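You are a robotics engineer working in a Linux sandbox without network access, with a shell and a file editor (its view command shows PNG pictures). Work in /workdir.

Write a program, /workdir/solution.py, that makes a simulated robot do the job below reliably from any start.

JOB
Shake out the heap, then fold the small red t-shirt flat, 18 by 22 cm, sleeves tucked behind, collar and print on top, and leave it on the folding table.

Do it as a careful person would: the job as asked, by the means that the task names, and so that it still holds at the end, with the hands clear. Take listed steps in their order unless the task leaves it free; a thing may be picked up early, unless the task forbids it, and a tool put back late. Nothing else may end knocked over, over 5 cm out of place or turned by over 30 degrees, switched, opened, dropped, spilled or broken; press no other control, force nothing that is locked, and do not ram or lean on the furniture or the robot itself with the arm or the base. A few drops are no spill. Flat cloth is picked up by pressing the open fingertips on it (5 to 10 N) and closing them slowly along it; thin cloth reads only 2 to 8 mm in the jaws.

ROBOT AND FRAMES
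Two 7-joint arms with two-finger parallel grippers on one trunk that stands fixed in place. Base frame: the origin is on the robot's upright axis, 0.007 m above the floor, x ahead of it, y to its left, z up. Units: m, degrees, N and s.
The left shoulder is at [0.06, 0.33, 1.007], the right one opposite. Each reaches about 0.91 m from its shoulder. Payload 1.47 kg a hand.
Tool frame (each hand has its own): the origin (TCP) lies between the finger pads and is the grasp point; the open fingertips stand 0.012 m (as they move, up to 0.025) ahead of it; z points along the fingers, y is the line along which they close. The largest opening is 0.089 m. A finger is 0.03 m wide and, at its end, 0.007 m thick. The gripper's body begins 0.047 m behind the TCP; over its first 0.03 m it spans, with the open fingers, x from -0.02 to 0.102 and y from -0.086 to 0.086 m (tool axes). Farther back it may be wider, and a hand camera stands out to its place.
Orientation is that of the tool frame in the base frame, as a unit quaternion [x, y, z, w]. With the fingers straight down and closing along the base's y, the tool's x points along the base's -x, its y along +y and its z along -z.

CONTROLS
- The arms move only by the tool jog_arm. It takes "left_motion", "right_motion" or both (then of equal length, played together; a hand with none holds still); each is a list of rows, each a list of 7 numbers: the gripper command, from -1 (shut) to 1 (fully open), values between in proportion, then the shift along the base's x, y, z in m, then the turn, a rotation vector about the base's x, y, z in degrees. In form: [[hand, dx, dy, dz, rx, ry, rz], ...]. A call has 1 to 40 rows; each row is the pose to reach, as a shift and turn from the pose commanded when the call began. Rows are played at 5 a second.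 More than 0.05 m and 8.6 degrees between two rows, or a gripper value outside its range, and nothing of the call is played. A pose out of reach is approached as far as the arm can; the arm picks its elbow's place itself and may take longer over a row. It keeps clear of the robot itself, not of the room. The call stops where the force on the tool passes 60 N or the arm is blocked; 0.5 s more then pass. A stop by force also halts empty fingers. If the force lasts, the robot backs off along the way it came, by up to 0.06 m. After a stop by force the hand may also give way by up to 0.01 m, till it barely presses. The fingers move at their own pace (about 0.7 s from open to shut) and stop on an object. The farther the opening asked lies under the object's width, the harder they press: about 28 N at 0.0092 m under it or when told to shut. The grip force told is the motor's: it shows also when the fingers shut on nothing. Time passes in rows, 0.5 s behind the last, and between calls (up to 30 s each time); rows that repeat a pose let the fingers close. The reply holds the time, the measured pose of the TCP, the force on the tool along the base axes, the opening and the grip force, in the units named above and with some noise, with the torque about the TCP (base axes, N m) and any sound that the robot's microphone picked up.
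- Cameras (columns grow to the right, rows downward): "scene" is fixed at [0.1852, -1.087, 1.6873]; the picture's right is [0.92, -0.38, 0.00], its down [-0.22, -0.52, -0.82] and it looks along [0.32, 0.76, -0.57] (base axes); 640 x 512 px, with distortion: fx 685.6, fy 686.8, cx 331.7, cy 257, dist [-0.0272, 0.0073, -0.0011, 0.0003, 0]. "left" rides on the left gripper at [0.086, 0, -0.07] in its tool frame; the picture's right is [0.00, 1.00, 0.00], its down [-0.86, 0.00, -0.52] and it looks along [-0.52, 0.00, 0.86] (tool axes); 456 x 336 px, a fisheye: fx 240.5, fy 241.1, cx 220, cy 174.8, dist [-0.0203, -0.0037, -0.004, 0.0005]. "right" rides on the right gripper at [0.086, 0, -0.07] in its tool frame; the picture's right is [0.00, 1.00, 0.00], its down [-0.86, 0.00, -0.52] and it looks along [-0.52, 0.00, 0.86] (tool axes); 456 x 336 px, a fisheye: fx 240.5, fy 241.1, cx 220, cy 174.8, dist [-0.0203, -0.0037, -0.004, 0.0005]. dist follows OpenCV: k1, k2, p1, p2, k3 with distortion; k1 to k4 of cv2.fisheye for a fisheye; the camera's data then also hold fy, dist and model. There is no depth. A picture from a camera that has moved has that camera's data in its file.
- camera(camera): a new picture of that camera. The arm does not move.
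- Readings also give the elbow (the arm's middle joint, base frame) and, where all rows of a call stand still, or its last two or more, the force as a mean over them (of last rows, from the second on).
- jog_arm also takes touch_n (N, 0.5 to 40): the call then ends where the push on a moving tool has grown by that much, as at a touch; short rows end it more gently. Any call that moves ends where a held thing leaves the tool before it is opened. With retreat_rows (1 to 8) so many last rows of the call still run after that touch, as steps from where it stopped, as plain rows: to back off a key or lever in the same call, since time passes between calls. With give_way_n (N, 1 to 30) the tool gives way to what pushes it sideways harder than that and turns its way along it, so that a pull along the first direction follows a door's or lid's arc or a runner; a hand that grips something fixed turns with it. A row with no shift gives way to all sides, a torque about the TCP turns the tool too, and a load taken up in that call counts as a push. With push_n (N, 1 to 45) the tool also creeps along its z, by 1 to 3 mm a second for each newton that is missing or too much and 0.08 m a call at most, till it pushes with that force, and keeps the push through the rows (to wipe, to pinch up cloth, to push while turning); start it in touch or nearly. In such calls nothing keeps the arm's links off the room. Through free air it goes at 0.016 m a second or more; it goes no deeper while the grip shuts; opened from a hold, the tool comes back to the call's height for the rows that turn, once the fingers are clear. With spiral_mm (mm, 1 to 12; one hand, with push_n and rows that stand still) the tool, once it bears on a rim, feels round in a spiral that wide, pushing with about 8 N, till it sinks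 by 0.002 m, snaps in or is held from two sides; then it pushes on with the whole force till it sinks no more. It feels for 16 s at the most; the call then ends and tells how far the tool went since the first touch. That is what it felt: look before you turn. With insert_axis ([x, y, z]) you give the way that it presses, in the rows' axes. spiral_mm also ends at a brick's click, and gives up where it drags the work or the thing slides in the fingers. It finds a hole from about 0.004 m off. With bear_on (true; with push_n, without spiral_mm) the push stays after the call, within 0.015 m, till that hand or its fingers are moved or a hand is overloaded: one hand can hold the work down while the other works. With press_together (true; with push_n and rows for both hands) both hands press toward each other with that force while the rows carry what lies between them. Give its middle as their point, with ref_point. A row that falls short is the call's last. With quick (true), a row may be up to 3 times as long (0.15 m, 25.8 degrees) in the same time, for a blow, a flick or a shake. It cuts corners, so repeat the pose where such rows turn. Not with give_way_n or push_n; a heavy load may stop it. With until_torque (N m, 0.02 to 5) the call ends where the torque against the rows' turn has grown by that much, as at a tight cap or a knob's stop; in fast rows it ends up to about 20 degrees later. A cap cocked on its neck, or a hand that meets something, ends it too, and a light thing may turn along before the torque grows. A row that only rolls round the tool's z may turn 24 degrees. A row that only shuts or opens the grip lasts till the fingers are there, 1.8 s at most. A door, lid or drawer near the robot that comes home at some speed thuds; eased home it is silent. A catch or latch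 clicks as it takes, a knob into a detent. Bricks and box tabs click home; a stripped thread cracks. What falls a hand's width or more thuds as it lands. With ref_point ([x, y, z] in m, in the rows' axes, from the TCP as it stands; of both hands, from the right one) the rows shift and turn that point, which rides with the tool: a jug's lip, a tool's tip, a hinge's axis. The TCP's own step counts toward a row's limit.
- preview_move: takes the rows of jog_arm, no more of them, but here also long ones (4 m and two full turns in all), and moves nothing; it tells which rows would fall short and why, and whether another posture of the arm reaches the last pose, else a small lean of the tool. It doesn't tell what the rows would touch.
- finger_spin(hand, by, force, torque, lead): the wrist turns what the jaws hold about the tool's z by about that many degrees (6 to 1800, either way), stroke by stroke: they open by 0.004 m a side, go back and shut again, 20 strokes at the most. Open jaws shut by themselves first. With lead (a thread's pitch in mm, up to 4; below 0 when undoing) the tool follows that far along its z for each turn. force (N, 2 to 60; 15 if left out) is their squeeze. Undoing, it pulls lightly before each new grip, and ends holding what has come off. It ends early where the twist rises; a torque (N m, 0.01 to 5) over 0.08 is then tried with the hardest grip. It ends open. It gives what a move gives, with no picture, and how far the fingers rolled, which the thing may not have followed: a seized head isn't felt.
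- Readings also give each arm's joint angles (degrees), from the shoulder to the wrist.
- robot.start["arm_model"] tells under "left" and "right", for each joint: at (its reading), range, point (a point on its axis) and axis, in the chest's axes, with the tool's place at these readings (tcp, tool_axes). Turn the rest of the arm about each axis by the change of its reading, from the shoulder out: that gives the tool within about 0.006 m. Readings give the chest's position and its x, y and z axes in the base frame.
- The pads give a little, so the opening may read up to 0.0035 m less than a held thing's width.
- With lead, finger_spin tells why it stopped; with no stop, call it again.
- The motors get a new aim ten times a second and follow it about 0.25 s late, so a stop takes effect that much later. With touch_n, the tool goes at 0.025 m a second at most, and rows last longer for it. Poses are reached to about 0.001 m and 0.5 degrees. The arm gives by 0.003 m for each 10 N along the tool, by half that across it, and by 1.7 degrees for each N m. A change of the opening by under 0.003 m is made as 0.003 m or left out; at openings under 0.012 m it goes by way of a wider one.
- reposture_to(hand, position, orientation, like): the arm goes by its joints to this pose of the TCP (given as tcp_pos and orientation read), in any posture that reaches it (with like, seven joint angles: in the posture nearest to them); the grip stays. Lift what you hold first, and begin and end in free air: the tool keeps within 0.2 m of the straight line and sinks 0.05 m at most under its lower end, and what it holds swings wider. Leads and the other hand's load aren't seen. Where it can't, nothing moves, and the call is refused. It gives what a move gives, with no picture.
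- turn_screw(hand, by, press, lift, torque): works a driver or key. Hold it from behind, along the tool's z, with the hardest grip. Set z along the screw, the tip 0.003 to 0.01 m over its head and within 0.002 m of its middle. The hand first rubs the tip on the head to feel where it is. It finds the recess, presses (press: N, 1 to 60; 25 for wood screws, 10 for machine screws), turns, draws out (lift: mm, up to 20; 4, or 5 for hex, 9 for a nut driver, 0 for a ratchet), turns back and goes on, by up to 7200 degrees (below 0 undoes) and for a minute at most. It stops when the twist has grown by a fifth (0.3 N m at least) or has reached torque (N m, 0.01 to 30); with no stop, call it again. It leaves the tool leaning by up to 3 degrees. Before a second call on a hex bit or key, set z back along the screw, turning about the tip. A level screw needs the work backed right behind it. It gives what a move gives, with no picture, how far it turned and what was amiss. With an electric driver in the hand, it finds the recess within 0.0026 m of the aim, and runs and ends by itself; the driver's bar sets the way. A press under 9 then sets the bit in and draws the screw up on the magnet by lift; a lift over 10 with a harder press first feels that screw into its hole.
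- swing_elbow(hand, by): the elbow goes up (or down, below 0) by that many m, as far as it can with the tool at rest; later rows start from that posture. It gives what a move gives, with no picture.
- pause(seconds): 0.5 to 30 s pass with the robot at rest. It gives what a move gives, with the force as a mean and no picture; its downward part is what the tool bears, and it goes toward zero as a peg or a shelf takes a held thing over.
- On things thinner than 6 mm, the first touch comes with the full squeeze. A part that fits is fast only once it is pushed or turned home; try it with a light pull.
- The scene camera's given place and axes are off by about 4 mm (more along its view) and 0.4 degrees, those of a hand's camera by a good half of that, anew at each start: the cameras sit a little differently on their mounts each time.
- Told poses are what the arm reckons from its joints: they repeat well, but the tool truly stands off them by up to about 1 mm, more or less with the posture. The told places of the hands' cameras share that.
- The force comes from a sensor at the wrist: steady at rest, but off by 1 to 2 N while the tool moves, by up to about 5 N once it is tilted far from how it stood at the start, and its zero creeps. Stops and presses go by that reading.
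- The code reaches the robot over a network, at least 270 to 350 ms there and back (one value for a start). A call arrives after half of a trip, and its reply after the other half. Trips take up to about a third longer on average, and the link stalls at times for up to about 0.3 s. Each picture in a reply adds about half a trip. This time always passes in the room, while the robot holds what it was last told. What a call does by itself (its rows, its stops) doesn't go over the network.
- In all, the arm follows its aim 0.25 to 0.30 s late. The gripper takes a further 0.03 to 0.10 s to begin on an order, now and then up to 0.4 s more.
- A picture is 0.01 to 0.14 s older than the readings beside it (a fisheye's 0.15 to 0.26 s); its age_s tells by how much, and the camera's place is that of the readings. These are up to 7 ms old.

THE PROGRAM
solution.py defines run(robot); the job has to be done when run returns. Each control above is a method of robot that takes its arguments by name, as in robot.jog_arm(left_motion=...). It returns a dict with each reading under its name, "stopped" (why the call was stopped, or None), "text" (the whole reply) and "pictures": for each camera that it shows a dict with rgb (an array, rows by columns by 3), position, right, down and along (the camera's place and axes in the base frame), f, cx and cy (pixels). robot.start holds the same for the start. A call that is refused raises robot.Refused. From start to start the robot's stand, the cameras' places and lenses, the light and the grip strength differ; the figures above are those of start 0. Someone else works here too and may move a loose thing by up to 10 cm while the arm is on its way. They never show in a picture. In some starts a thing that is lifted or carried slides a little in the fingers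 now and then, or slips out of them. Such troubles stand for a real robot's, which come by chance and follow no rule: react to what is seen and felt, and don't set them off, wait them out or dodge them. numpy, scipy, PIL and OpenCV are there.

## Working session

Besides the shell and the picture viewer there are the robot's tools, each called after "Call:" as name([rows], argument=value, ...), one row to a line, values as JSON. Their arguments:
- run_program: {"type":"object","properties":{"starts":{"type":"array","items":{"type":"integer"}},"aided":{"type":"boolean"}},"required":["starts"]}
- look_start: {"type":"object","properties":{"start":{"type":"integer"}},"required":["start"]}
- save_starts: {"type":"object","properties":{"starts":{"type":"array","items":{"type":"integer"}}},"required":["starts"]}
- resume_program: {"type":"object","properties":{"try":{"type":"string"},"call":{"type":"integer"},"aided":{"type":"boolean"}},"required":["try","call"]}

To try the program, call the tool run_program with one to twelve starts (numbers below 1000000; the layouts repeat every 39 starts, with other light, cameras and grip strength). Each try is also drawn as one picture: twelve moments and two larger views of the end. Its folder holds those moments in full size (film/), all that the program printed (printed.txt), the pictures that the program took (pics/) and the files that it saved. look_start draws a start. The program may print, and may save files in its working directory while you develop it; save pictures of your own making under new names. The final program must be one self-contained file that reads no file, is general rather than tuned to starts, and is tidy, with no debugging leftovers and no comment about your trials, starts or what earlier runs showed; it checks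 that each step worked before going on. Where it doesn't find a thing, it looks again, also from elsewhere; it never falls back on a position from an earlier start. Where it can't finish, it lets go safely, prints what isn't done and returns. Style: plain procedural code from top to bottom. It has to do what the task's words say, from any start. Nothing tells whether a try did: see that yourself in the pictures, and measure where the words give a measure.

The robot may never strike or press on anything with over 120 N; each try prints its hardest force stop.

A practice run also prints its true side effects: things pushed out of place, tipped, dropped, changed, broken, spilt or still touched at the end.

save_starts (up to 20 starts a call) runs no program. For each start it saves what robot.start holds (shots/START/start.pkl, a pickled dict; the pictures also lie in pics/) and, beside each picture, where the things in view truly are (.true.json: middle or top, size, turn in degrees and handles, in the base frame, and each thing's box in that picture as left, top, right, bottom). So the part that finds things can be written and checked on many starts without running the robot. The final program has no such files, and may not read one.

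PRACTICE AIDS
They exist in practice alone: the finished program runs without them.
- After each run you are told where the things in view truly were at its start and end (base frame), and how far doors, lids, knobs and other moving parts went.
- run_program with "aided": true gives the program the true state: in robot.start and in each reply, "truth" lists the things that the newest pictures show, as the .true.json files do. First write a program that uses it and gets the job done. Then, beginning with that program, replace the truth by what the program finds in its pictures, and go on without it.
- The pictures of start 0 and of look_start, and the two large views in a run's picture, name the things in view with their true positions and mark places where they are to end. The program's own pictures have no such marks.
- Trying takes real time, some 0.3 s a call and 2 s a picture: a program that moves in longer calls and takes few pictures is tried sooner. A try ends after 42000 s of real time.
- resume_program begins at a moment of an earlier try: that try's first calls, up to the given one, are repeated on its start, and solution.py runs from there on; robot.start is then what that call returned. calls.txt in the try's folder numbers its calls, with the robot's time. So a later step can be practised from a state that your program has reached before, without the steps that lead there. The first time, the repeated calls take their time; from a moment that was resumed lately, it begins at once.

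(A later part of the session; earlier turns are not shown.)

```bash
cd /workdir/dev; wc -l parts/*; cat parts/10_motion* parts/20_vision*
```

```text
  364 parts/10_motion.py
  163 parts/20_vision.py
   84 parts/22_table.py
  116 parts/25_shirt.py
  256 parts/30_handling.py
  365 parts/40_shaking.py
  220 parts/50_folding.py
   83 parts/60_main.py
 1651 total
import itertools

import cv2
import numpy as np
from scipy import ndimage
from scipy.spatial import cKDTree
from scipy.spatial.transform import Rotation

HANDS = ("left", "right")
OTHER = {"left": "right", "right": "left"}
SIDE = {"left": 1.0, "right": -1.0}
UP = np.array([0.0, 0.0, 1.0])

# All work is planned in the table's frame: z up from its top, x toward the wall, y to the left.
FRONT, BACK, RIGHT, LEFT = -0.197, 0.40, -0.348, 0.64
FURNITURE = np.array([
    [[FRONT, -1.5, -1.0], [1.0, 1.0, 0.0]],        # table and washer
    [[0.07, 0.205, 0.0], [1.0, 1.0, 0.35]],        # towel warmer
    [[0.025, 0.23, 0.13], [0.08, 0.26, 0.27]],     # its handle
    [[0.19, -1.5, 0.51], [1.0, 0.06, 1.0]],        # shelf with its load
    [[0.27, -1.5, 0.42], [1.0, 0.0, 0.52]],        # shelf brackets
    [[0.33, 0.06, 0.0], [1.0, 0.25, 0.25]],        # plug and cord
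    [[0.40, -1.5, -1.0], [1.0, 1.0, 2.0]],         # back wall
    [[-2.0, 0.645, -1.0], [1.0, 1.0, 2.0]],        # side wall
    [[-0.72, 0.595, 0.05], [-0.15, 0.7, 0.44]],    # towel rail
])
WRIST_REACH = 0.632
HAND_CAMERA = np.array([0.086, 0.0, -0.07])
SHUT, WIDE = -1.0, 1.0
BRISK = {"step": 0.09, "swing": 20.0}
FASTEST = {"step": 0.149, "swing": 25.5}

rig = {}


# ---------------------------------------------------------------- geometry

def unit(v):
    v = np.asarray(v, float)
    return v / (np.linalg.norm(v, axis=-1, keepdims=True) + 1e-12)


def heading(degrees):
    return np.array([np.cos(np.radians(degrees)), np.sin(np.radians(degrees))])


def bearing(v):
    return np.degrees(np.arctan2(v[1], v[0]))


def wrap(degrees):
    return (degrees + 180) % 360 - 180


def across(v):
    return np.array([-v[1], v[0]])


def at(xy, z):
    return np.array([xy[0], xy[1], z])


def turn(vector):
    """Rotation matrix of a rotation vector in radians."""
    return cv2.Rodrigues(np.asarray(vector, float))[0]


def turn_between(start, end):
    return cv2.Rodrigues(end @ start.T)[0].ravel()


def fingers_down(yaw, tilt=0.0):
    """Tool axes with the camera on the side `yaw` and the fingertips swung that way by `tilt`."""
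    return turn(np.radians(yaw) * UP) @ turn([0, -np.radians(tilt), 0]) @ np.diag([1.0, -1.0, -1.0])


def to_table(point):
    return (np.asarray(point, float) - rig["origin"]) @ rig["axes"]


def set_frame(yaw, origin):
    """Fix the table's frame and express the arm model in it."""
    rig["yaw"], rig["axes"], rig["origin"] = yaw, turn(np.radians(yaw) * UP), np.asarray(origin, float)
    start = rig["start"]
    chest, chest_axes = np.array(start["chest position"]), np.array(start["chest axes"])
    spin = chest_axes @ rig["axes"]
    for hand in HANDS:
        model = start["arm_model"][hand]
        rig[hand] = {
            "at": np.array(model["at"]),
            "range": np.array(model["range"]),
            "point": to_table(chest + np.array(model["point"]) @ chest_axes),
            "axis": unit(np.array(model["axis"]) @ spin),
            "tcp": to_table(chest + np.array(model["tcp"]) @ chest_axes),
            "tool": Rotation.from_matrix((np.array(model["tool_axes"]) @ spin).T).as_matrix(),
        }
    rig["room"] = FURNITURE.copy()
    rig["room"][-1, 0, 1] = max(FURNITURE[-1, 0, 1], shoulder("left")[1] + 0.142)  # the upright arm clears the rail


# ---------------------------------------------------------------- arm model

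def shoulder(hand):
    return rig[hand]["point"][0]


def arm_pose(hand, joints):
    """TCP, tool axes, joint points and joint axes at these joint angles."""
    arm = rig[hand]
    spin, shift = np.eye(3), np.zeros(3)
    points, axes = np.empty((7, 3)), np.empty((7, 3))
    for i, angle in enumerate(np.radians(joints - arm["at"])):
        points[i], axes[i] = spin @ arm["point"][i] + shift, spin @ arm["axis"][i]
        spin = spin @ turn(arm["axis"][i] * angle)
        shift = points[i] - spin @ arm["point"][i]
    return spin @ arm["tcp"] + shift, spin @ arm["tool"], points, axes


def whirl(joints):
    """Grows as the shoulder nears the posture in which it would spin round."""
    return abs(joints[2]) - 1.2 * abs(joints[1])


def follow(hand, joints, point, tool, spare=0):
    """Joint angles after a short step to a pose, or None where the arm can't take it."""
    low, high = rig[hand]["range"].T + np.array([[1], [-1]]) * (2 + 12 * spare)
    low[2], high[2], high[3], low[5] = (-70, 70, 148, 0) if spare else (-85, 85, 158, -10)
    low, high, before = np.minimum(low, joints - 0.5), np.maximum(high, joints + 0.5), joints
    joints = joints * np.resize([0.993, 1], 7)  # the controller lets the rolling joints relax
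    for _ in range(14):
        tcp, now, points, axes = arm_pose(hand, joints)
        error = np.concatenate([point - tcp, 0.3 * turn_between(now, tool)])
        if error @ error < 0.001 ** 2:
            calm = whirl(joints) < max(55 - 10 * spare, whirl(before)) and np.abs(joints - before)[:4].max() < 45
            return joints if calm and np.all((joints > low) & (joints < high)) else None
        jacobian = np.vstack([np.cross(axes, tcp - points).T, 0.3 * axes.T])
        step = np.degrees(jacobian.T @ np.linalg.solve(jacobian @ jacobian.T + 1e-4 * np.eye(6), error))
        joints = joints + step * min(1, 7 / np.abs(step).max())
    return None


def gripper_balls(tcp, tool):
    """Spheres (x, y, z, radius) that enclose a gripper's body and its camera."""
    body = np.array([[0, 0, -0.25, 0.05], [0, 0, -0.18, 0.05], [0, 0, -0.115, 0.055], [0, 0.05, -0.07, 0.032],
                     [0, -0.05, -0.07, 0.032], [0.095, 0, -0.08, 0.025]])
    return np.column_stack([tcp + body[:, :3] @ tool.T, body[:, 3]])


def arm_balls(hand, joints):
    """Spheres that enclose an arm with its gripper."""
    tcp, tool, points, axes = arm_pose(hand, joints)
    side, root, elbow, wrist = SIDE[hand], points[0], points[3], points[4]
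    upper, fore = points[2] - root, side * axes[4]
    centres = [root - 0.11 * UP, root, root - 0.07 * side * axes[1], root + 0.4 * upper - 0.04 * side * axes[1],
               root + 0.7 * upper, elbow, elbow + 0.08 * side * axes[3], wrist + 0.27 * fore + 0.04 * side * axes[3],
               wrist + 0.18 * fore, wrist + 0.09 * fore, wrist, wrist - 0.06 * side * axes[5]]
    radii = [0.06, 0.06, 0.055, 0.07, 0.055, 0.055, 0.05, 0.065, 0.045, 0.055, 0.045, 0.045]
    return np.vstack([np.column_stack([centres, radii]), gripper_balls(tcp, tool)])


def room_gap(balls):
    centres = balls[:, None, :3]
    outside = np.maximum(np.maximum(rig["room"][:, 0] - centres, centres - rig["room"][:, 1]), 0)
    return (np.linalg.norm(outside, axis=2) - balls[:, 3:]).min()


def arms_gap(one, two):
    return (np.linalg.norm(one[:, None, :3] - two[:, :3], axis=2) - one[:, 3:] - two[:, 3]).min()


def wrist_span(hand, point, tool):
    """How far from its shoulder the wrist has to be for this pose."""
    back = shoulder(hand) - point + 0.247 * tool[:, 2]
    along = back @ tool[:, 2]
    return np.hypot(along, np.sqrt(max(back @ back - along ** 2, 0)) - 0.076)


def leaned(hand, point, tool):
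    """The tool axes, swung away from the shoulder just as far as it takes to reach the point."""
    axis = unit(np.cross(point - shoulder(hand), UP))
    for angle in np.radians(np.arange(0, 86, 1.5)):
        swung = turn(axis * angle) @ tool
        if wrist_span(hand, point, swung) <= WRIST_REACH:
            break
    return swung


def outward(hand, point):
    return bearing(point[:2] - shoulder(hand)[:2])


def relaxed(hand, point, yaw=None):
    """Tool axes for carrying cloth: fingers down, swung out when far from the shoulder and in when near."""
    tool = fingers_down(outward(hand, point) if yaw is None else yaw)
    lean = np.interp(wrist_span(hand, point, tool), [0.15, 0.3, 0.42, 0.9], [-30, 0, 0, 70])
    return turn(np.radians(lean) * unit(np.cross(point - shoulder(hand), UP))) @ tool


# ---------------------------------------------------------------- motion

def grip_for(opening):
    return opening / 0.0445 - 1


def note(reply):
    rig["now"] = {**rig["now"], **reply}
    return reply


def tcp_of(hand):
    return to_table(rig["now"][hand + "_tcp_pos"])


def tool_of(hand):
    return rig["axes"].T @ Rotation.from_quat(rig["now"][hand + "_orientation"]).as_matrix()


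def force_of(hand):
    return np.array(rig["now"][hand + "_wrist_force"]) @ rig["axes"]


def posture():
    """Both arms as they stand: the state from which a motion is planned."""
    return {hand: {"point": tcp_of(hand), "tool": tool_of(hand), "grip": rig["grip"][hand],
                   "joints": np.array(rig["now"][hand + "_joint angles"])} for hand in HANDS}


def plan(ways, begin=None, step=0.045, swing=8.0, margin=0.012):
    """Rows along waypoints (point, tool, grip[, least rows]) per hand; None if out of reach or too tight.

    From a state marked "spare", which the arms will only roughly have, wider margins are kept."""
    state = dict(begin or posture())
    spare = state.get("spare", 0)
    balls = {hand: arm_balls(hand, state[hand]["joints"]) for hand in HANDS}
    room = {hand: min(margin + 0.006 * spare, room_gap(balls[hand]) - 0.002) for hand in ways}
    between = min(margin + 0.005 * spare, arms_gap(balls["left"], balls["right"]) - 0.002)
    rows = []
    for goals in zip(*ways.values()):
        before, legs, count = dict(state), {}, 1
        for hand, (point, tool, grip, *least) in zip(ways, goals):
            shift = np.zeros(3) if point is None else point - before[hand]["point"]
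            tool = before[hand]["tool"] if tool is None else tool
            if point is not None:
                tool = leaned(hand, point, tool)
            spin = turn_between(before[hand]["tool"], tool)
            legs[hand] = shift, spin, 0.0 if grip is None else grip - before[hand]["grip"]
            count = max(count, np.linalg.norm(shift) / step, np.degrees(np.linalg.norm(spin)) / swing, *least)
        count = int(np.ceil(count))
        for share in np.arange(1, count + 1) / count:
            for hand, (shift, spin, squeeze) in legs.items():
                point, tool = before[hand]["point"] + share * shift, turn(share * spin) @ before[hand]["tool"]
                joints = follow(hand, state[hand]["joints"], point, tool, spare)
                if joints is None:
                    rig["why"] = hand, "reach", point
                    return None
                balls[hand] = arm_balls(hand, joints)
                if room_gap(balls[hand]) < room[hand]:
                    rig["why"] = hand, "room", point
                    return None
                state[hand] = {"point": point, "tool": tool, "joints": joints,
                               "grip": before[hand]["grip"] + share * squeeze}
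            if arms_gap(balls["left"], balls["right"]) < between:
                rig["why"] = "arms", point
                return None
            rows.append({**state, "moving": tuple(ways)})
    return rows


def play(rows, **options):
    """Send planned rows, forty a call; the last reply tells whether they were stopped."""
    hands = [hand for hand in HANDS if any(hand in row["moving"] for row in rows)]
    origin = posture()
    for done in range(0, len(rows), 40):
        batch = rows[done:done + 40]
        motions = {hand + "_motion": [
            [float(np.clip(row[hand]["grip"], SHUT, WIDE)),
             *(rig["axes"] @ (row[hand]["point"] - origin[hand]["point"])).tolist(),
             *np.degrees(rig["axes"] @ turn_between(origin[hand]["tool"], row[hand]["tool"])).tolist()]
            for row in batch] for hand in hands}
        reply = note(rig["robot"].jog_arm(**motions, **options))
        origin = batch[-1]
        for hand in hands:
            rig["grip"][hand] = origin[hand]["grip"]
        if reply["stopped"]:
            break
    return reply


def together(*steps):
    """Waypoints per hand from steps that give one waypoint for each hand."""
    return {hand: [step[hand] for step in steps] for hand in steps[0]}


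def chain(stages, begin=None, **pace):
    """Rows of several plans played one after the other; None if one of them fails."""
    rows = []
    for ways in stages:
        more = plan(ways, rows[-1] if rows else begin, **pace)
        if more is None:
            return None
        rows += more
    return rows


def route(goals, begin=None, detours=0):
    """Brisk rows that take empty hands to their goals, at once or by turns: straight, over an arch or by a detour."""
    begin = begin or posture()
    for attempt in range(2 + detours):
        ways = {hand: [goal] for hand, goal in goals.items()}
        for hand in goals if attempt else ():
            middle = at((begin[hand]["point"] + goals[hand][0]) / 2, 0.34)
            if middle[0] > -0.15:
                middle[1] = min(middle[1], 0.0)
            if attempt > 1:
                middle = begin[hand]["point"] + rig["luck"].uniform([-0.25, -0.25, -0.05], [0.1, 0.2, 0.2])
            for either in (OTHER[hand], hand):
                away = middle[:2] - shoulder(either)[:2]
                middle = at(middle[:2] + unit(away) * max(0.0, 0.3 - np.linalg.norm(away)), max(middle[2], 0.14))
            ways[hand].insert(0, (middle, relaxed(hand, middle), None))
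        singly = [{hand: way} for hand, way in ways.items()]
        for stages in [[ways], singly, singly[::-1]][:2 * len(ways) - 1]:
            rows = chain(stages, begin, **BRISK)
            if rows:
                return rows
    return None


def first(options):
    return next(filter(None, options), None)


def plain_posture(hand, point, tool):
    """Joint angles that reach a pose with the arm's rolling joints at ease; None if there are none."""
    joints = np.array([0, 0, 0, 90, 0, 90, 0.0])
    joints[0] = wrap(outward(hand, point) - outward(hand, arm_pose(hand, joints)[0])) * rig[hand]["axis"][0, 2]
    tcp, axes = arm_pose(hand, joints)[:2]
    for share in (0.25, 0.5, 0.75, 1):
        if joints is not None:
            joints = follow(hand, joints, tcp + share * (point - tcp), turn(share * turn_between(axes, tool)) @ axes)
    return joints


def clear_by_joints(hand, goal):
    """Whether the arm keeps off the room and the other arm while its joints turn evenly to these angles."""
    state = posture()
    other = arm_balls(OTHER[hand], state[OTHER[hand]]["joints"])
    gaps = [min(room_gap(balls), arms_gap(balls, other))
            for balls in (arm_balls(hand, joints) for joints in np.linspace(state[hand]["joints"], goal, 20))]
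    return min(gaps) > min(0.02, gaps[0] - 0.002)


def unwind(hand, point, tool):
    """Go to a pose by the joints, ending in or near the arm's plain posture; tells whether that could be done."""
    plain, joints = plain_posture(hand, point, tool), posture()[hand]["joints"]
    for share in () if plain is None else (0, 0.3, 0.5):
        goal = follow(hand, plain + share * (joints - plain), point, tool)
        if goal is not None and clear_by_joints(hand, goal):
            pose = {"position": (rig["axes"] @ point + rig["origin"]).tolist(),
                    "orientation": Rotation.from_matrix(rig["axes"] @ tool).as_quat().tolist()}
            try:
                return not note(rig["robot"].reposture_to(hand=hand, like=goal.tolist(), **pose))["stopped"]
            except rig["robot"].Refused:
                break
    return False


# ---------------------------------------------------------------- pictures

CELL = 0.002
MAP_X, MAP_Y = np.arange(-0.30, 0.42, CELL), np.arange(-0.48, 0.64, CELL)
MAP = np.stack(np.meshgrid(MAP_X, MAP_Y, indexing="ij"), -1)
ON_TABLE = (MAP[..., 0] > FRONT) & (MAP[..., 0] < BACK) & (MAP[..., 1] > RIGHT)
UNDER_WARMER = (MAP[..., 0] > 0.06) & (MAP[..., 1] > 0.195)
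OPEN_GRIPPER = np.array([
    [[-0.019, 0.040, -0.06], [0.019, 0.060, 0.016]], [[-0.019, -0.060, -0.06], [0.019, -0.040, 0.016]],
    [[-0.021, 0.045, -0.09], [0.021, 0.092, -0.022]], [[-0.021, -0.092, -0.09], [0.021, -0.045, -0.022]],
    [[-0.04, -0.07, -0.2], [0.04, 0.07, -0.062]],
])


def project(picture, points):
    """Pixels of base-frame points, and which of them the picture covers."""
    rays = np.asarray(points, float) - picture["position"]
    x, y, z = rays @ picture["right"], rays @ picture["down"], rays @ picture["along"]
    k = picture.get("dist", np.zeros(5))
    if picture.get("model") == "fisheye":
        radius = np.hypot(x, y) + 1e-12
        angle = np.arctan2(radius, z)
        gain = angle * np.polyval([k[3], k[2], k[1], k[0], 1], angle ** 2) / radius
        u, v, covered = x * gain, y * gain, angle < 1.02
    else:
        x, y = x / np.maximum(z, 0.01), y / np.maximum(z, 0.01)
        square = x * x + y * y
        gain = np.polyval([k[4], k[1], k[0], 1], np.minimum(square, 2))
        u = x * gain + 2 * k[2] * x * y + k[3] * (square + 2 * x * x)
        v = y * gain + k[2] * (square + 2 * y * y) + 2 * k[3] * x * y
        covered = (z > 0.01) & (square < 2)
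    u, v = picture["cx"] + picture["f"] * u, picture["cy"] + picture.get("fy", picture["f"]) * v
    rows, columns = picture["rgb"].shape[:2]
    return u, v, covered & (u > 1) & (u < columns - 2) & (v > 1) & (v < rows - 2)


def sample(picture, points):
    u, v, covered = project(picture, points)
    return cv2.remap(picture["rgb"], u.astype(np.float32), v.astype(np.float32), cv2.INTER_LINEAR), covered


def behind_boxes(eye, points, boxes):
    rays = points - eye + 1e-9
    hidden = np.zeros(points.shape[:-1], bool)
    for low, high in boxes:
        one, two = (low - eye) / rays, (high - eye) / rays
        enter, leave = np.minimum(one, two).max(-1), np.maximum(one, two).min(-1)
        hidden |= (enter < leave) & (enter < 1) & (leave > 0)
    return hidden


def hidden_cells(camera, eye):
    """Cells of the map that furniture or the robot hide from a camera."""
    coarse = MAP[1::3, 1::3]
    points = np.dstack([coarse, np.full(coarse.shape[:2], 0.004)])
    hidden = behind_boxes(eye, points, FURNITURE[[1, 3]])
    rays, state = unit(points - eye), posture()
    for hand, arm in state.items():
        tcp, tool = arm["point"], arm["tool"]
        hidden |= behind_boxes((eye - tcp) @ tool, (points - tcp) @ tool, OPEN_GRIPPER)
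        for ball in arm_balls(hand, arm["joints"])[:12 if hand == camera else None]:
            offset = ball[:3] - eye
            along = rays @ offset
            hidden |= (along > 0) & (offset @ offset - along ** 2 < (ball[3] + 0.015) ** 2)
    return cv2.resize(hidden.astype(np.float32), MAP.shape[1::-1]) > 0


def top_view(camera, picture):
    """A picture redrawn on the table's plane, with the table's colour made neutral."""
    points = np.dstack([MAP, np.full(MAP.shape[:2], 0.004)])
    rgb, seen = sample(picture, points @ rig["axes"].T + rig["origin"])
    eye = to_table(picture["position"])
    seen &= ~hidden_cells(camera, eye)
    tone = np.log(cv2.GaussianBlur(rgb.astype(np.float32), (0, 0), 0.6) + 6)
    red = tone[..., 0] - tone[..., 1]
    if (seen & ON_TABLE).sum() > 500:
        bare = seen & ON_TABLE & (red < np.percentile(red[seen & ON_TABLE], 8) + 0.15)
        tone -= np.median(tone[bare], axis=0)
    return {"picture": picture, "tone": tone, "seen": seen}


def disc(radius):
    size = 2 * int(round(radius / CELL)) + 1
    return cv2.getStructuringElement(cv2.MORPH_ELLIPSE, (size, size))


def morph(mask, operation, radius):
    return cv2.morphologyEx(mask.astype(np.uint8), operation, disc(radius)) > 0


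def cloth_cells(view):
    """Red cloth in a top view, with the print on it filled in."""
    tone, seen = view["tone"], view["seen"]
    red, yellow = tone[..., 0] - tone[..., 1], tone[..., 1] - tone[..., 2]
    strong = seen & ON_TABLE & (red > 0.45)
    if strong.sum() < 100:
        return np.zeros_like(seen)
    cloth = seen & (red > 0.42 * np.median(red[strong])) & (ON_TABLE | (red > yellow + 0.2))
    cloth |= seen & (yellow > 0.6) & (MAP[..., 0] > FRONT + 0.012) & morph(cloth, cv2.MORPH_DILATE, 0.02)
    return ndimage.binary_fill_holes(morph(morph(cloth, cv2.MORPH_CLOSE, 0.004), cv2.MORPH_OPEN, 0.004))


def shirt_cells(view):
    """The largest patch of red cloth on the table."""
    labels, count = ndimage.label(cloth_cells(view))
    return labels == 1 + np.bincount(labels[ON_TABLE], minlength=count + 2)[1:].argmax()


def outline(mask):
    """The mask's rim in table coordinates, anticlockwise, a point every 4 mm."""
    rim = max(cv2.findContours(mask.astype(np.uint8), cv2.RETR_EXTERNAL, cv2.CHAIN_APPROX_NONE)[0], key=len)[:, 0]
    rim = ndimage.gaussian_filter1d(MAP[rim[:, 1], rim[:, 0]], 1.0, axis=0, mode="wrap")
    return evenly(rim, 0.004)


def evenly(polygon, step):
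    closed = np.vstack([polygon, polygon[:1]])
    length = np.concatenate([[0], np.cumsum(np.linalg.norm(np.diff(closed, axis=0), axis=1))])
    stations = np.arange(0, length[-1], step)
    return np.column_stack([np.interp(stations, length, values) for values in closed.T])


def corners_of(mask):
    """Convex corners of a mask: (point, inward direction, turn in degrees)."""
    rim = outline(mask)
    behind, ahead = unit(rim - np.roll(rim, 7, 0)), unit(np.roll(rim, -7, 0) - rim)
    bend = wrap(bearing(ahead.T) - bearing(behind.T))
    peaks = np.flatnonzero((bend == ndimage.maximum_filter1d(bend, 13, mode="wrap")) & (bend > 25))
    return [(rim[i], unit(ahead[i] - behind[i]), bend[i]) for i in peaks]


def cell_of(points):
    index = np.round((np.asarray(points) - MAP[0, 0]) / CELL).astype(int)
    return np.clip(index[..., 0], 0, len(MAP_X) - 1), np.clip(index[..., 1], 0, len(MAP_Y) - 1)


def local_shift(earlier, view, point):
    """How far the cloth round a point lies off its place in an earlier view, and the share that still differs."""
    mask, now = earlier["shirt"], cloth_cells(view)
    distance = np.linalg.norm(MAP - point, axis=-1)
    near = view["seen"] & earlier["seen"] & (distance < 0.06)
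    if near.sum() < 500:
        return np.zeros(2), 0.0
    weight = np.exp(-(distance[near] / 0.035) ** 2)
    shifts = np.array(list(itertools.product(np.arange(-0.024, 0.025, CELL), repeat=2)))
    wrong = (mask[cell_of(MAP[near] - shifts[:, None])] != now[near]) @ weight / weight.sum()
    best = np.argmin(wrong + np.linalg.norm(shifts, axis=1))
    return shifts[best], wrong[best]


def tip_shift(view, point):
    """The way from a point to the corner of cloth that was dragged off it, and 1 if there is none, else 0."""
    cloth, inside = shirt_cells(view), morph(view["seen"], cv2.MORPH_ERODE, 0.012)
    tips = [(1000 * np.linalg.norm(corner - point) - bend, corner + 0.011 * inward - point)
            for corner, inward, bend in (corners_of(cloth) if cloth.sum() > 200 else ())
            if inside[cell_of(corner)] and np.linalg.norm(corner - point) < 0.08]
    return (min(tips, key=lambda tip: tip[0])[1], 0) if tips else (np.zeros(2), 1)


def area_of(mask):
    return mask.sum() * CELL ** 2
```

```bash
cd /workdir/dev; cat parts/22_table* parts/25_shirt*
```

```text
# ---------------------------------------------------------------- finding the table

def level_view(picture, middle, half, z):
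    """A square of the base frame's level plane at height z: its points, their tones, and which are in view."""
    steps = np.arange(-half, half, 2 * CELL)
    points = np.stack(np.meshgrid(middle[0] + steps, middle[1] + steps, indexing="ij"), -1)
    rgb, seen = sample(picture, np.dstack([points, np.full(points.shape[:2], z)]))
    return points, np.log(cv2.GaussianBlur(rgb.astype(np.float32), (0, 0), 0.8) + 6), seen


def heap_place(pictures, z):
    """Where the cameras agree on red cloth, in the base frame; None if they see none."""
    votes = 0
    for picture in pictures:
        points, tone, seen = level_view(picture, (0.6, 0.0), 0.5, z)
        tone -= np.median(tone[seen], axis=0) if seen.any() else 0
        red, yellow = tone[..., 0] - tone[..., 1], tone[..., 1] - tone[..., 2]
        votes = votes + cv2.GaussianBlur((seen & (red > 0.5) & (red > yellow + 0.3)).astype(np.float32), (0, 0), 15)
    return points.reshape(-1, 2)[votes.argmax()] if votes.max() > 0.4 else None


def top_rim(picture, heap, z):
    """The rim of the plain surface round the heap: rays to it per metre of drop, and its outward normals."""
    points, tone, seen = level_view(picture, heap, 0.6, z)
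    slope = np.sqrt(np.mean(np.square(np.gradient(tone, axis=(0, 1))).sum(0), axis=-1))
    plain = morph(seen & (slope < 0.02), cv2.MORPH_OPEN, 0.006)
    close = plain & (np.linalg.norm(points - heap, axis=-1) < 0.3)
    if close.sum() < 300:
        return np.empty((0, 2)), np.empty((0, 2))
    labels = ndimage.label(plain)[0]
    light = close & (tone[..., 1] > np.percentile(tone[close][:, 1], 80) - 0.3)
    off = tone - np.median(tone[light], axis=0)
    alike = close & (np.abs(off[..., 1]) < 0.15) & (np.ptp(off, axis=-1) < 0.06)
    top = np.isin(labels, np.flatnonzero(np.bincount(labels[alike]) > 150))
    uphill = np.stack(np.gradient(cv2.GaussianBlur(top.astype(np.float32), (0, 0), 3)), -1)
    rim = top & ~ndimage.binary_erosion(top) & morph(seen, cv2.MORPH_ERODE, 0.01)
    rim[[0, -1]] = rim[:, [0, -1]] = False
    normals, steps = -unit(uphill[rim]), np.arange(0, 4.1, 0.25)
    probes = np.argwhere(rim)[:, None] + steps[:, None] * normals[:, None]
    weights = ndimage.map_coordinates(slope, probes.T, order=1).T ** 4 + 1e-12
    edge = points[rim] + 2 * CELL * normals * (weights @ steps / weights.sum(1))[:, None]
    return (edge - picture["position"][:2]) / (picture["position"][2] - z), normals


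def edge_votes(pictures, rims, heap, way, heights, span):
    """For each height: the support for a straight edge that faces `way`, and its distance from the heap."""
    bins, votes = np.arange(*span, 0.004), 0
    for picture, (rays, normals) in zip(pictures, rims):
        eye, slants = picture["position"], rays[normals @ way > 0.97] @ way
        counts = [np.histogram((eye[:2] - heap) @ way + slants * (eye[2] - z), bins)[0] for z in heights]
        votes = votes + np.sqrt(ndimage.gaussian_filter1d(np.square(counts, dtype=float), 2.0, axis=1)) ** 0.7
    return votes.max(1), bins[votes.argmax(1)] + 0.002


def locate_table(pictures, heights):
    """The table's turn and origin from its front and right edges, as several cameras see them; None if unclear."""
    heap = heap_place(pictures, heights.mean() + 0.03)
    if heap is None:
        return None
    rims, guesses = [top_rim(picture, heap, heights.mean()) for picture in pictures], []
    for yaw in range(-80, 81):
        front, right = [edge_votes(pictures, rims, heap, heading(yaw + angle), heights, span)
                        for angle, span in ((180, (-0.03, 0.35)), (-90, (0.08, 0.65)))]
        guesses += [(votes, yaw, *rest) for votes, *rest in zip(front[0] * right[0], front[1], right[1], heights)]
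    guess = np.array(max(guesses)[1:])
    for slack in (0.015, 0.008, 0.005, 0.005):
        slopes, misses, weights = [], [], []
        for (picture, (rays, normals)), edge in itertools.product(zip(pictures, rims), (0, 1)):
            way, eye = heading(guess[0] + 180 + 90 * edge), picture["position"]
            rays = rays[normals @ way > 0.95]
            points = eye[:2] + rays * (eye[2] - guess[3]) - heap
            miss, coarse = points @ way - guess[1 + edge], 1 if picture.get("model") == "fisheye" else 2.5
            weight = np.exp(-(miss / slack / coarse) ** 2 / 2)
            slopes += [np.column_stack([-np.radians(points @ across(way)), np.tile(np.eye(2)[edge], (len(rays), 1)),
                                        rays @ way * (len(heights) > 1)])]
            misses, weights = misses + [miss], weights + [weight / (weight.sum() + 30) / coarse ** 2]
        support = min(sum(map(np.sum, weights[edge::2])) for edge in (0, 1))
        slopes = np.vstack(slopes)
        weighted = slopes.T * np.concatenate(weights)
        guess += np.linalg.solve(weighted @ slopes + 1e-9 * np.eye(4), weighted @ np.concatenate(misses))
    yaw, front, right, z = guess
    return (yaw, at(heap - spun([front + FRONT, right + RIGHT], yaw), z)) if support > 0.1 else None


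# ---------------------------------------------------------------- recognising the shirt

# The shirt's cut as it lies face down: x from the hem to the collar, y to the wearer's left.
LENGTH = 0.42
WIDTH, HEIGHT = 0.18, 0.22
HALF_CUT = {"hem": (0.0, 0.155), "armpit": (0.247, 0.152), "cuff": (0.233, 0.196), "sleeve": (0.315, 0.246),
            "shoulder": (0.378, 0.15), "collar": (LENGTH, 0.048), "neck": (0.404, 0.026)}
CUT = np.vstack([np.array(list(HALF_CUT.values())) * [1, -1], list(HALF_CUT.values())[::-1]])
STRIP = np.array([(0, -1), (0.4, -1), (LENGTH, -0.53), (LENGTH, 0.53), (0.4, 1), (0, 1)]) * [1, WIDTH / 2]
PRINT_MIDDLE, PRINT_SIZE = np.array([0.287, 0.0]), np.array([0.115, 0.135])


def normals_of(rim):
    return -across(unit(np.roll(rim, -2, 0) - np.roll(rim, 2, 0)).T).T


def pattern_of(*polygons):
    rims = [evenly(polygon, 0.004) for polygon in polygons]
    return cKDTree(np.vstack(rims)), np.vstack([normals_of(rim) for rim in rims])


SPREAD, PARTLY_FOLDED = pattern_of(CUT), pattern_of(CUT, STRIP)


def spun(points, degrees):
    return np.asarray(points) @ np.array([heading(degrees), heading(degrees + 90)])


def placed(lie, points):
    """Where points of the cut are on the table when the shirt lies so."""
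    return lie["hem"] + lie["size"] * spun(points, lie["angle"])


def on_cut(lie, points):
    return spun(points - lie["hem"], -lie["angle"]) / lie["size"]


def cells_within(polygon):
    corners = np.round((polygon - MAP[0, 0]) / CELL).astype(np.int32)[:, ::-1]
    return cv2.fillPoly(np.zeros(MAP.shape[:2], np.uint8), [corners], 1) > 0


def print_cells(view):
    """Cells of the shirt that show the white lettering or the yellow car."""
    green, inner = view["tone"][..., 1], morph(view["shirt"], cv2.MORPH_ERODE, 0.006) & view["seen"]
    return inner & (green > 0.45 * np.median(green[view["shirt"]]))


def likely_lies(rim, weight, pattern, angles):
    """Placements of the cut that many stretches of a rim vote for."""
    normals, lies = normals_of(rim), []
    for angle in angles:
        mine, its = np.nonzero(normals @ spun(pattern[1], angle).T > 0.95)
        cells = np.round((rim[mine] - spun(pattern[0].data[its] - [0.24, 0], angle)) / 0.005).astype(int)
        low = cells.min(0)
        votes = np.zeros(cells.max(0) - low + 1, np.float32)
        np.add.at(votes, tuple((cells - low).T), weight[mine])
        votes = cv2.GaussianBlur(votes, (0, 0), 1.3)
        middle = (np.unravel_index(votes.argmax(), votes.shape) + low) * 0.005
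        lies.append((votes.max(), {"hem": middle - 0.24 * heading(angle), "angle": angle, "size": 1.0}))
    return [lie for _, lie in sorted(lies, key=lambda option: -option[0])[:36]]


def agreement(lie, rim, pattern, slack):
    """For each rim point: how well it lies on the cut's rim, how far outside that it is, and the normal there."""
    points = on_cut(lie, rim)
    nearest = pattern[0].query(points)[1]
    offset, normals = points - pattern[0].data[nearest], pattern[1][nearest]
    aligned = np.clip(((normals_of(points) * normals).sum(1) - 0.75) / 0.2, 0, 1)
    return aligned * np.exp(-(offset ** 2).sum(1) / (2 * slack ** 2)), (offset * normals).sum(1), normals


def refined(lie, rim, weight, pattern):
    """The lie shifted, turned and sized to fit the rim closely."""
    for slack in (0.012, 0.01, 0.008, 0.006, 0.006):
        match, outside, normals = agreement(lie, rim, pattern, slack)
        points = on_cut(lie, rim)
        slopes = np.column_stack([normals, (across(points.T).T * normals).sum(1), (points * normals).sum(1)])
        weighted = slopes.T * match * weight
        step = np.linalg.solve(weighted @ slopes + np.diag([0.3, 0.3, 0.02, 0.6]),
                               weighted @ outside + [0, 0, 0, 0.6 * (1 - lie["size"])])
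        lie = {"hem": placed(lie, step[:2]), "angle": lie["angle"] + np.degrees(step[2]),
               "size": float(np.clip(lie["size"] + step[3], 0.93, 1.07))}
    return lie


def recognise(view):
    """How the shirt's flat part lies: place, turn and size, which face is up, and how sure that is."""
    rim = outline(view["shirt"])
    weight = np.interp(rim[:, 0], [FRONT + 0.03, FRONT + 0.07], [0.25, 1.0])
    printed, best = print_cells(view), None
    for lie in likely_lies(rim, weight, SPREAD, range(0, 360, 5)):
        lie = refined(lie, rim, weight, SPREAD)
        match = agreement(lie, rim, SPREAD, 0.007)[0]
        run = ndimage.uniform_filter1d(match, 25, mode="wrap")
        stray = view["shirt"] & ~morph(cells_within(placed(lie, CUT)), cv2.MORPH_DILATE, 0.012)
        zone = cells_within(placed(lie, PRINT_MIDDLE + 0.58 * PRINT_SIZE * [(1, 1), (-1, 1), (-1, -1), (1, -1)]))
        shown, astray = (printed & zone).sum() * CELL ** 2, (printed & ~zone).sum() * CELL ** 2
        score = 0.004 * (match * run) @ weight - 12 * stray.sum() * CELL ** 2 + 40 * shown - 20 * astray
        if best is None or score > best["score"]:
            best = {**lie, "score": score, "face_up": shown > 0.0002, "rim": rim, "match": match}
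    return {**best, "sure": bool(best["score"] > 0.33 and area_of(view["shirt"]) > 0.062)}


def tracked(view, earlier):
    """How the partly folded shirt lies, given roughly how it should; None if it has lost its shape."""
    rim = outline(view["shirt"])
    weight = np.ones(len(rim))
    guesses = [earlier] + likely_lies(rim, weight, PARTLY_FOLDED, earlier["angle"] + np.arange(-30, 31, 5))
    lies = [refined(lie, rim, weight, PARTLY_FOLDED) for lie in guesses]
    scores = [agreement(lie, rim, PARTLY_FOLDED, 0.014)[0].mean()
              - min(np.linalg.norm(lie["hem"] - earlier["hem"]), 0.06) for lie in lies]
    log("tracked", max(scores), lies[np.argmax(scores)])
    return lies[np.argmax(scores)] if max(scores) > 0.35 else None
```

```bash
cd /workdir/dev; cat parts/30_handling*
```

```text
# ---------------------------------------------------------------- looking and pinching

SAFELY_ON = np.array([FRONT, RIGHT]) + 0.016


class Hindered(Exception):
    """A step could not be carried out; the shirt has to be looked at again."""


class Spoilt(Hindered):
    """The fold came out wrong; the shirt has to be shaken out again."""


def perform(rows, what, **options):
    if not rows:
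        raise Hindered("found no safe way to " + what)
    if play(rows, **options)["stopped"] and "touch_n" not in options:
        raise Hindered("was stopped trying to " + what)


def parking_poses(hand):
    toward = outward(hand, np.array([0.0, -0.1]))
    for aside, radius in itertools.product((30, 15, 0, -15), (0.32, 0.4)):
        point = at(shoulder(hand)[:2] + radius * heading(toward + SIDE[hand] * aside), 0.24)
        yield point, fingers_down(outward(hand, point)), WIDE


def lookout_poses(hand, nearest, y):
    """Poses from which the hand's camera sees the table from x = `nearest` on, past its own fingers."""
    for x, z in itertools.product(np.arange(0.0, -0.3, -0.04), (0.66, 0.62, 0.56)):
        tool = fingers_down(0, 39 - np.degrees(np.arctan2(x - nearest, z)))
        point = np.array([x, y, z]) - tool @ HAND_CAMERA
        if wrist_span(hand, point, tool) < WRIST_REACH - 0.005:
            yield point, tool, WIDE


def picture_by(camera):
    return rig["robot"].camera(camera=camera)["pictures"][camera]


def photograph(camera):
    return top_view(camera, picture_by(camera))


def view_from(nearest, y):
    """Raise the near hand over the table and take its picture. The far arm parks, unless it holds the shirt."""
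    near, far = rig["near"], rig["far"]
    poses = {} if holds(far) else {far: list(parking_poses(far))}
    poses[near] = list(lookout_poses(near, nearest, y))
    rows = first(route(dict(zip(poses, some))) for some in itertools.product(*[each[:6] for each in poses.values()]))
    if rows:
        perform(rows + rows[-1:], "look at the table", quick=True)
    for hand, options in () if rows else poses.items():
        single = first(route({hand: pose}, detours=10) for pose in options)
        if single:
            perform(single + single[-1:], "look at the table", quick=True)
        elif not any(unwind(hand, point, tool) for point, tool, _ in options) and hand == near:
            raise Hindered("found no safe way to look at the table")
    view = photograph(near)
    for hand in poses:
        if abs(rig["now"][hand + "_joint angles"][2]) > (12 if rig["setbacks"] or hand == far else 28):
            any(unwind(hand, point, tool) for point, tool, _ in parking_poses(hand))
    return view


def look(y):
    """The table from above with the shirt marked; a second picture fills in what the first one misses."""
    view = view_from(FRONT - 0.03, np.clip(y + (0, 0, 0.15, -0.1)[rig["setbacks"] % 4], -0.17, 0.1))
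    shirt = shirt_cells(view)
    cut = morph(shirt, cv2.MORPH_DILATE, 0.004) & ~view["seen"] & ~UNDER_WARMER
    if holds(rig["far"]):
        cut &= np.linalg.norm(MAP - tcp_of(rig["far"])[:2], axis=-1) > 0.2
    if cut.sum() > 30:
        x, y = MAP[cut].mean(0)
        other = view_from(FRONT + (0.1 if x > 0.1 else -0.1), np.clip(y, -0.15, 0.12))
        view["tone"] = np.where(view["seen"][..., None], view["tone"], other["tone"])
        view["seen"] |= other["seen"]
        shirt = shirt_cells(view)
    if area_of(shirt) < 0.008:
        raise Hindered("could not find the shirt on the table")
    return {**view, "shirt": shirt}


def turn_camera_out(hand):
    """Roll the wrist to the middle of its range, which brings the camera to the far side of the hand."""
    joints = posture()[hand]["joints"]
    halfway = turn(-0.45 * np.radians(joints[6]) * arm_pose(hand, joints)[3][6]) @ tool_of(hand)
    ways = ([((point + tcp_of(hand)) / 2 + 0.04 * UP, halfway, None), (point + 0.08 * UP, tool, None)]
            for point, tool, _ in parking_poses(hand))
    perform(first(plan({hand: way}, margin=0.03, **BRISK) for way in ways), "turn the hand", quick=True)


def feel_table(pictures):
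    """Touch a bare place of the table with the near hand; gives the top's height in the base frame."""
    hand, cloth = rig["near"], np.any([cloth_cells(top_view(*picture)) for picture in pictures.items()], axis=0)
    places = sorted(itertools.product((0.0, 0.1), (-0.26, -0.15, 0.0)),
                    key=lambda place: (np.linalg.norm(MAP[cloth] - place, axis=1) < 0.15).sum())
    rows = first(route({hand: (at(place, 0.06), fingers_down(outward(hand, np.array(place))), grip_for(0.03))})
                 for place in places)
    perform(rows, "reach the table", quick=True)
    rows = plan({hand: [(at(tcp_of(hand), -0.005), None, None)]}, step=0.004, margin=-1)
    if not rows or not play(rows, touch_n=4)["stopped"]:
        raise Hindered("did not feel the table where it was seen")
    height = rig["origin"][2] + tcp_of(hand)[2] - pinch_height(tool_of(hand)) + 0.0003 * force_of(hand)[2]
    log("felt", height - ORG[2], force_of(hand))
    let_go([hand])
    return height


def find_table():
    """Fix the table's frame: roughly from the first pictures, then its height by touch and its edges from above."""
    robot, pictures = rig["robot"], rig["start"]["pictures"]
    for _ in range(3):
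        found = locate_table(list(pictures.values()), np.arange(0.76, 0.95, 0.01))
        if found:
            break
        back_and_up = [[WIDE, -0.02, 0, 0.04, 0, 0, 0]] * 2
        note(robot.jog_arm(left_motion=back_and_up, right_motion=back_and_up))
        pictures = {camera: picture_by(camera) for camera in pictures}
    else:
        raise Hindered("could not find the shirt and the table")
    set_frame(*found)
    rig["near"], rig["far"] = sorted(HANDS, key=lambda hand: np.linalg.norm(shoulder(hand)[:2] - [0, -0.05]))
    for hand in (rig["far"], rig["near"]):
        turn_camera_out(hand)
    height = feel_table(pictures)
    set_frame(rig["yaw"], at(rig["origin"], height))
    above = view_from(FRONT - 0.06, -0.07)["picture"]
    found = locate_table([above], np.array([height]))
    if found and np.linalg.norm(found[1] - rig["origin"]) < 0.04:
        set_frame(*found)


def pinch_height(tool):
    """Height of the TCP at which the shut fingertips touch the table."""
    return -0.0245 * tool[2, 2] + 0.015 * abs(tool[2, 0])


def pinch_tools(hand, spot):
    """(cost, tool axes) of the ways to set both fingertips on the table at a spot, best first."""
    options, point = [], at(spot["point"], 0.04)
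    for aside, tilt in itertools.product(range(0, 360, 15), (0, 15, 30, 42, 52, 60, -20, -35)):
        yaw, askew = spot["closing"] + 90 + aside, abs(wrap(2 * aside)) / 2
        twist = abs(wrap(yaw - outward(hand, spot["point"])))
        tool = fingers_down(yaw, tilt)
        if askew > spot["leeway"] or twist > 130 or not 0.17 < wrist_span(hand, point, tool) < WRIST_REACH - 0.01:
            continue
        balls = gripper_balls(point, tool)
        forearm = balls[0] + np.outer([0.08, 0.16], [*-heading(outward(hand, balls[0])), 0.3, 0.1])
        if room_gap(np.vstack([balls, forearm])) > 0.02:
            options.append((20 * askew / spot["leeway"] + 0.7 * abs(tilt) + 0.003 * twist ** 2, tool))
    return sorted(options, key=lambda option: option[0])


def descent(spots, tools, begin, margin):
    return plan({hand: [(at(spot["point"], 0.085), tools[hand], grip_for(spot["opening"]), 2),
                        (at(spot["point"], pinch_height(tools[hand]) + 0.016), tools[hand], None, 2)]
                 for hand, spot in spots.items()}, begin, margin=margin, **BRISK)


def pinch_postures(hand, spot):
    """(cost, the arm's state, its spheres) of the ways in which an arm can stand at a spot."""
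    options, point = [], at(spot["point"], 0.035)
    for cost, tool in pinch_tools(hand, spot):
        joints = plain_posture(hand, point, tool)
        if joints is not None and room_gap(arm_balls(hand, joints)) > 0.01:
            options.append((cost, {"point": point, "tool": tool, "joints": joints, "grip": SHUT},
                            arm_balls(hand, joints)))
    return options


def approach(spots, goes_on, begin=None, tries=25):
    """Rows that bring each hand's camera over its spot, and the tool axes to pinch with.

    `goes_on` plans, from the arms' state at the pinch, what is to follow; that has to be possible too."""
    begin, failed = {**(begin or posture()), "spare": 1}, np.empty((0, len(spots), 3, 3))
    choices = itertools.product(*[pinch_postures(hand, spot) for hand, spot in spots.items()])
    for choice in sorted(choices, key=lambda choice: sum(option[0] for option in choice)):
        _, arms, balls = zip(*choice)
        tools = {hand: arm["tool"] for hand, arm in zip(spots, arms)}
        much_the_same = np.any(np.linalg.norm(failed - list(tools.values()), axis=(2, 3)).max(1) < 0.6)
        if much_the_same or len(balls) == 2 and arms_gap(*balls) < 0.018:
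            continue
        rows = goes_on({**begin, **dict(zip(spots, arms))}) and first(
            route({hand: (at(spots[hand]["point"] - share * (tool @ HAND_CAMERA)[:2], 0.125), tool, WIDE)
                   for hand, tool in tools.items()}, begin, detours) for share, detours in ((0.8, 0), (0.0, 2)))
        down = rows and descent(spots, tools, rows[-1], 0.012)
        if down and goes_on(down[-1]):
            return rows, tools
        failed = np.append(failed, [list(tools.values())], axis=0)
        if len(failed) >= tries:
            break
    return None


def holds(hand):
    return rig["grip"][hand] == SHUT and rig["now"][hand + "_gripper_width"] > 0.0008


def check_hold(hands):
    if not all(holds(hand) for hand in hands):
        raise Hindered("lost hold of the cloth")


def come_down(view, spots, way):
    """Check the spots from close above and lower the fingertips to them."""
    if not way:
        raise Hindered("found no safe way to reach the shirt")
    rows, tools = way
    perform(rows + 2 * rows[-1:], "reach the shirt", quick=True)
    tolerance = (0.3 if area_of(view["shirt"]) < 0.06 else 0.15) + 0.08 * rig["setbacks"]
    for hand, spot in spots.items():
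        close = photograph(hand)
        shift, wrong = tip_shift(close, spot["point"]) if holds(rig["near"]) else local_shift(view, close, spot["point"])
        if wrong > tolerance:
            raise Hindered("found the shirt moved")
        log("shift", shift, wrong)
        spot["point"] = np.maximum(spot["point"] + shift, SAFELY_ON)
    perform(descent(spots, tools, posture(), 0.002), "come down on the shirt", quick=True)


def pinch(view, spots, way):
    """Press the open fingertips on the spots and close them slowly along the cloth."""
    come_down(view, spots, way)
    closing = {hand: [(None, None, None, 5), (tcp_of(hand) + 0.001 * UP, None, SHUT, 5), (None, None, SHUT)]
               for hand in spots}
    perform(plan(closing, margin=-1), "pinch the cloth", push_n=8, insert_axis=[0, 0, -1])
    check_hold(spots)


def leaving_ways(hand, stroke):
    """Ways to open the fingers a little, stroke the freed edge flat and draw them up, best first."""
    point, tool, opened = tcp_of(hand), tool_of(hand), max(rig["grip"][hand], grip_for(0.028))
    homeward, ways = -at(heading(outward(hand, point)), 0), []
    styles = [(1, 0), (1, 15), (1, 30), (0.6, 20), (0.6, -10)] * bool(np.any(stroke)) + [(0, 0)]
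    for (share, swing), (back, rise) in itertools.product(styles, ((0, 0.11), (0.06, 0.09), (-0.04, 0.05))):
        swung = turn(np.radians(-swing) * at(across(unit(stroke)), 0)) @ tool
        over = point + share * at(stroke, 0.01) + 0.02 * (tool - swung)[:, 2]
        ways.append([(point + 0.001 * UP, None, opened, 2), (over, swung, None, 2),
                     (over + back * homeward + rise * UP, None, None)])
    return ways


def let_go(hands, strokes=None):
    """Release the cloth; `strokes` tells for each hand which way its edge has to fall."""
    ways = {hand: leaving_ways(hand, strokes[hand] if strokes else np.zeros(2)) for hand in hands}
    picks = sorted(itertools.product(*[range(len(some)) for some in ways.values()]), key=sum)
    rows = first(plan({hand: ways[hand][i] for hand, i in zip(hands, pick)}, margin=0.0) for pick in picks)
    if strokes: log("stroke", *[np.linalg.norm((rows[-3][hand]["point"] - tcp_of(hand))[:2]) for hand in hands if rows])
    if not rows:
        state = posture()
        rows = [{"moving": hands, **{hand: {**state[hand], "point": tcp_of(hand) + rise * UP, "grip": grip_for(0.03)}
                                     for hand in hands}} for rise in (0, 0, 0.02, 0.04)]
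    perform(rows, "let go")
```

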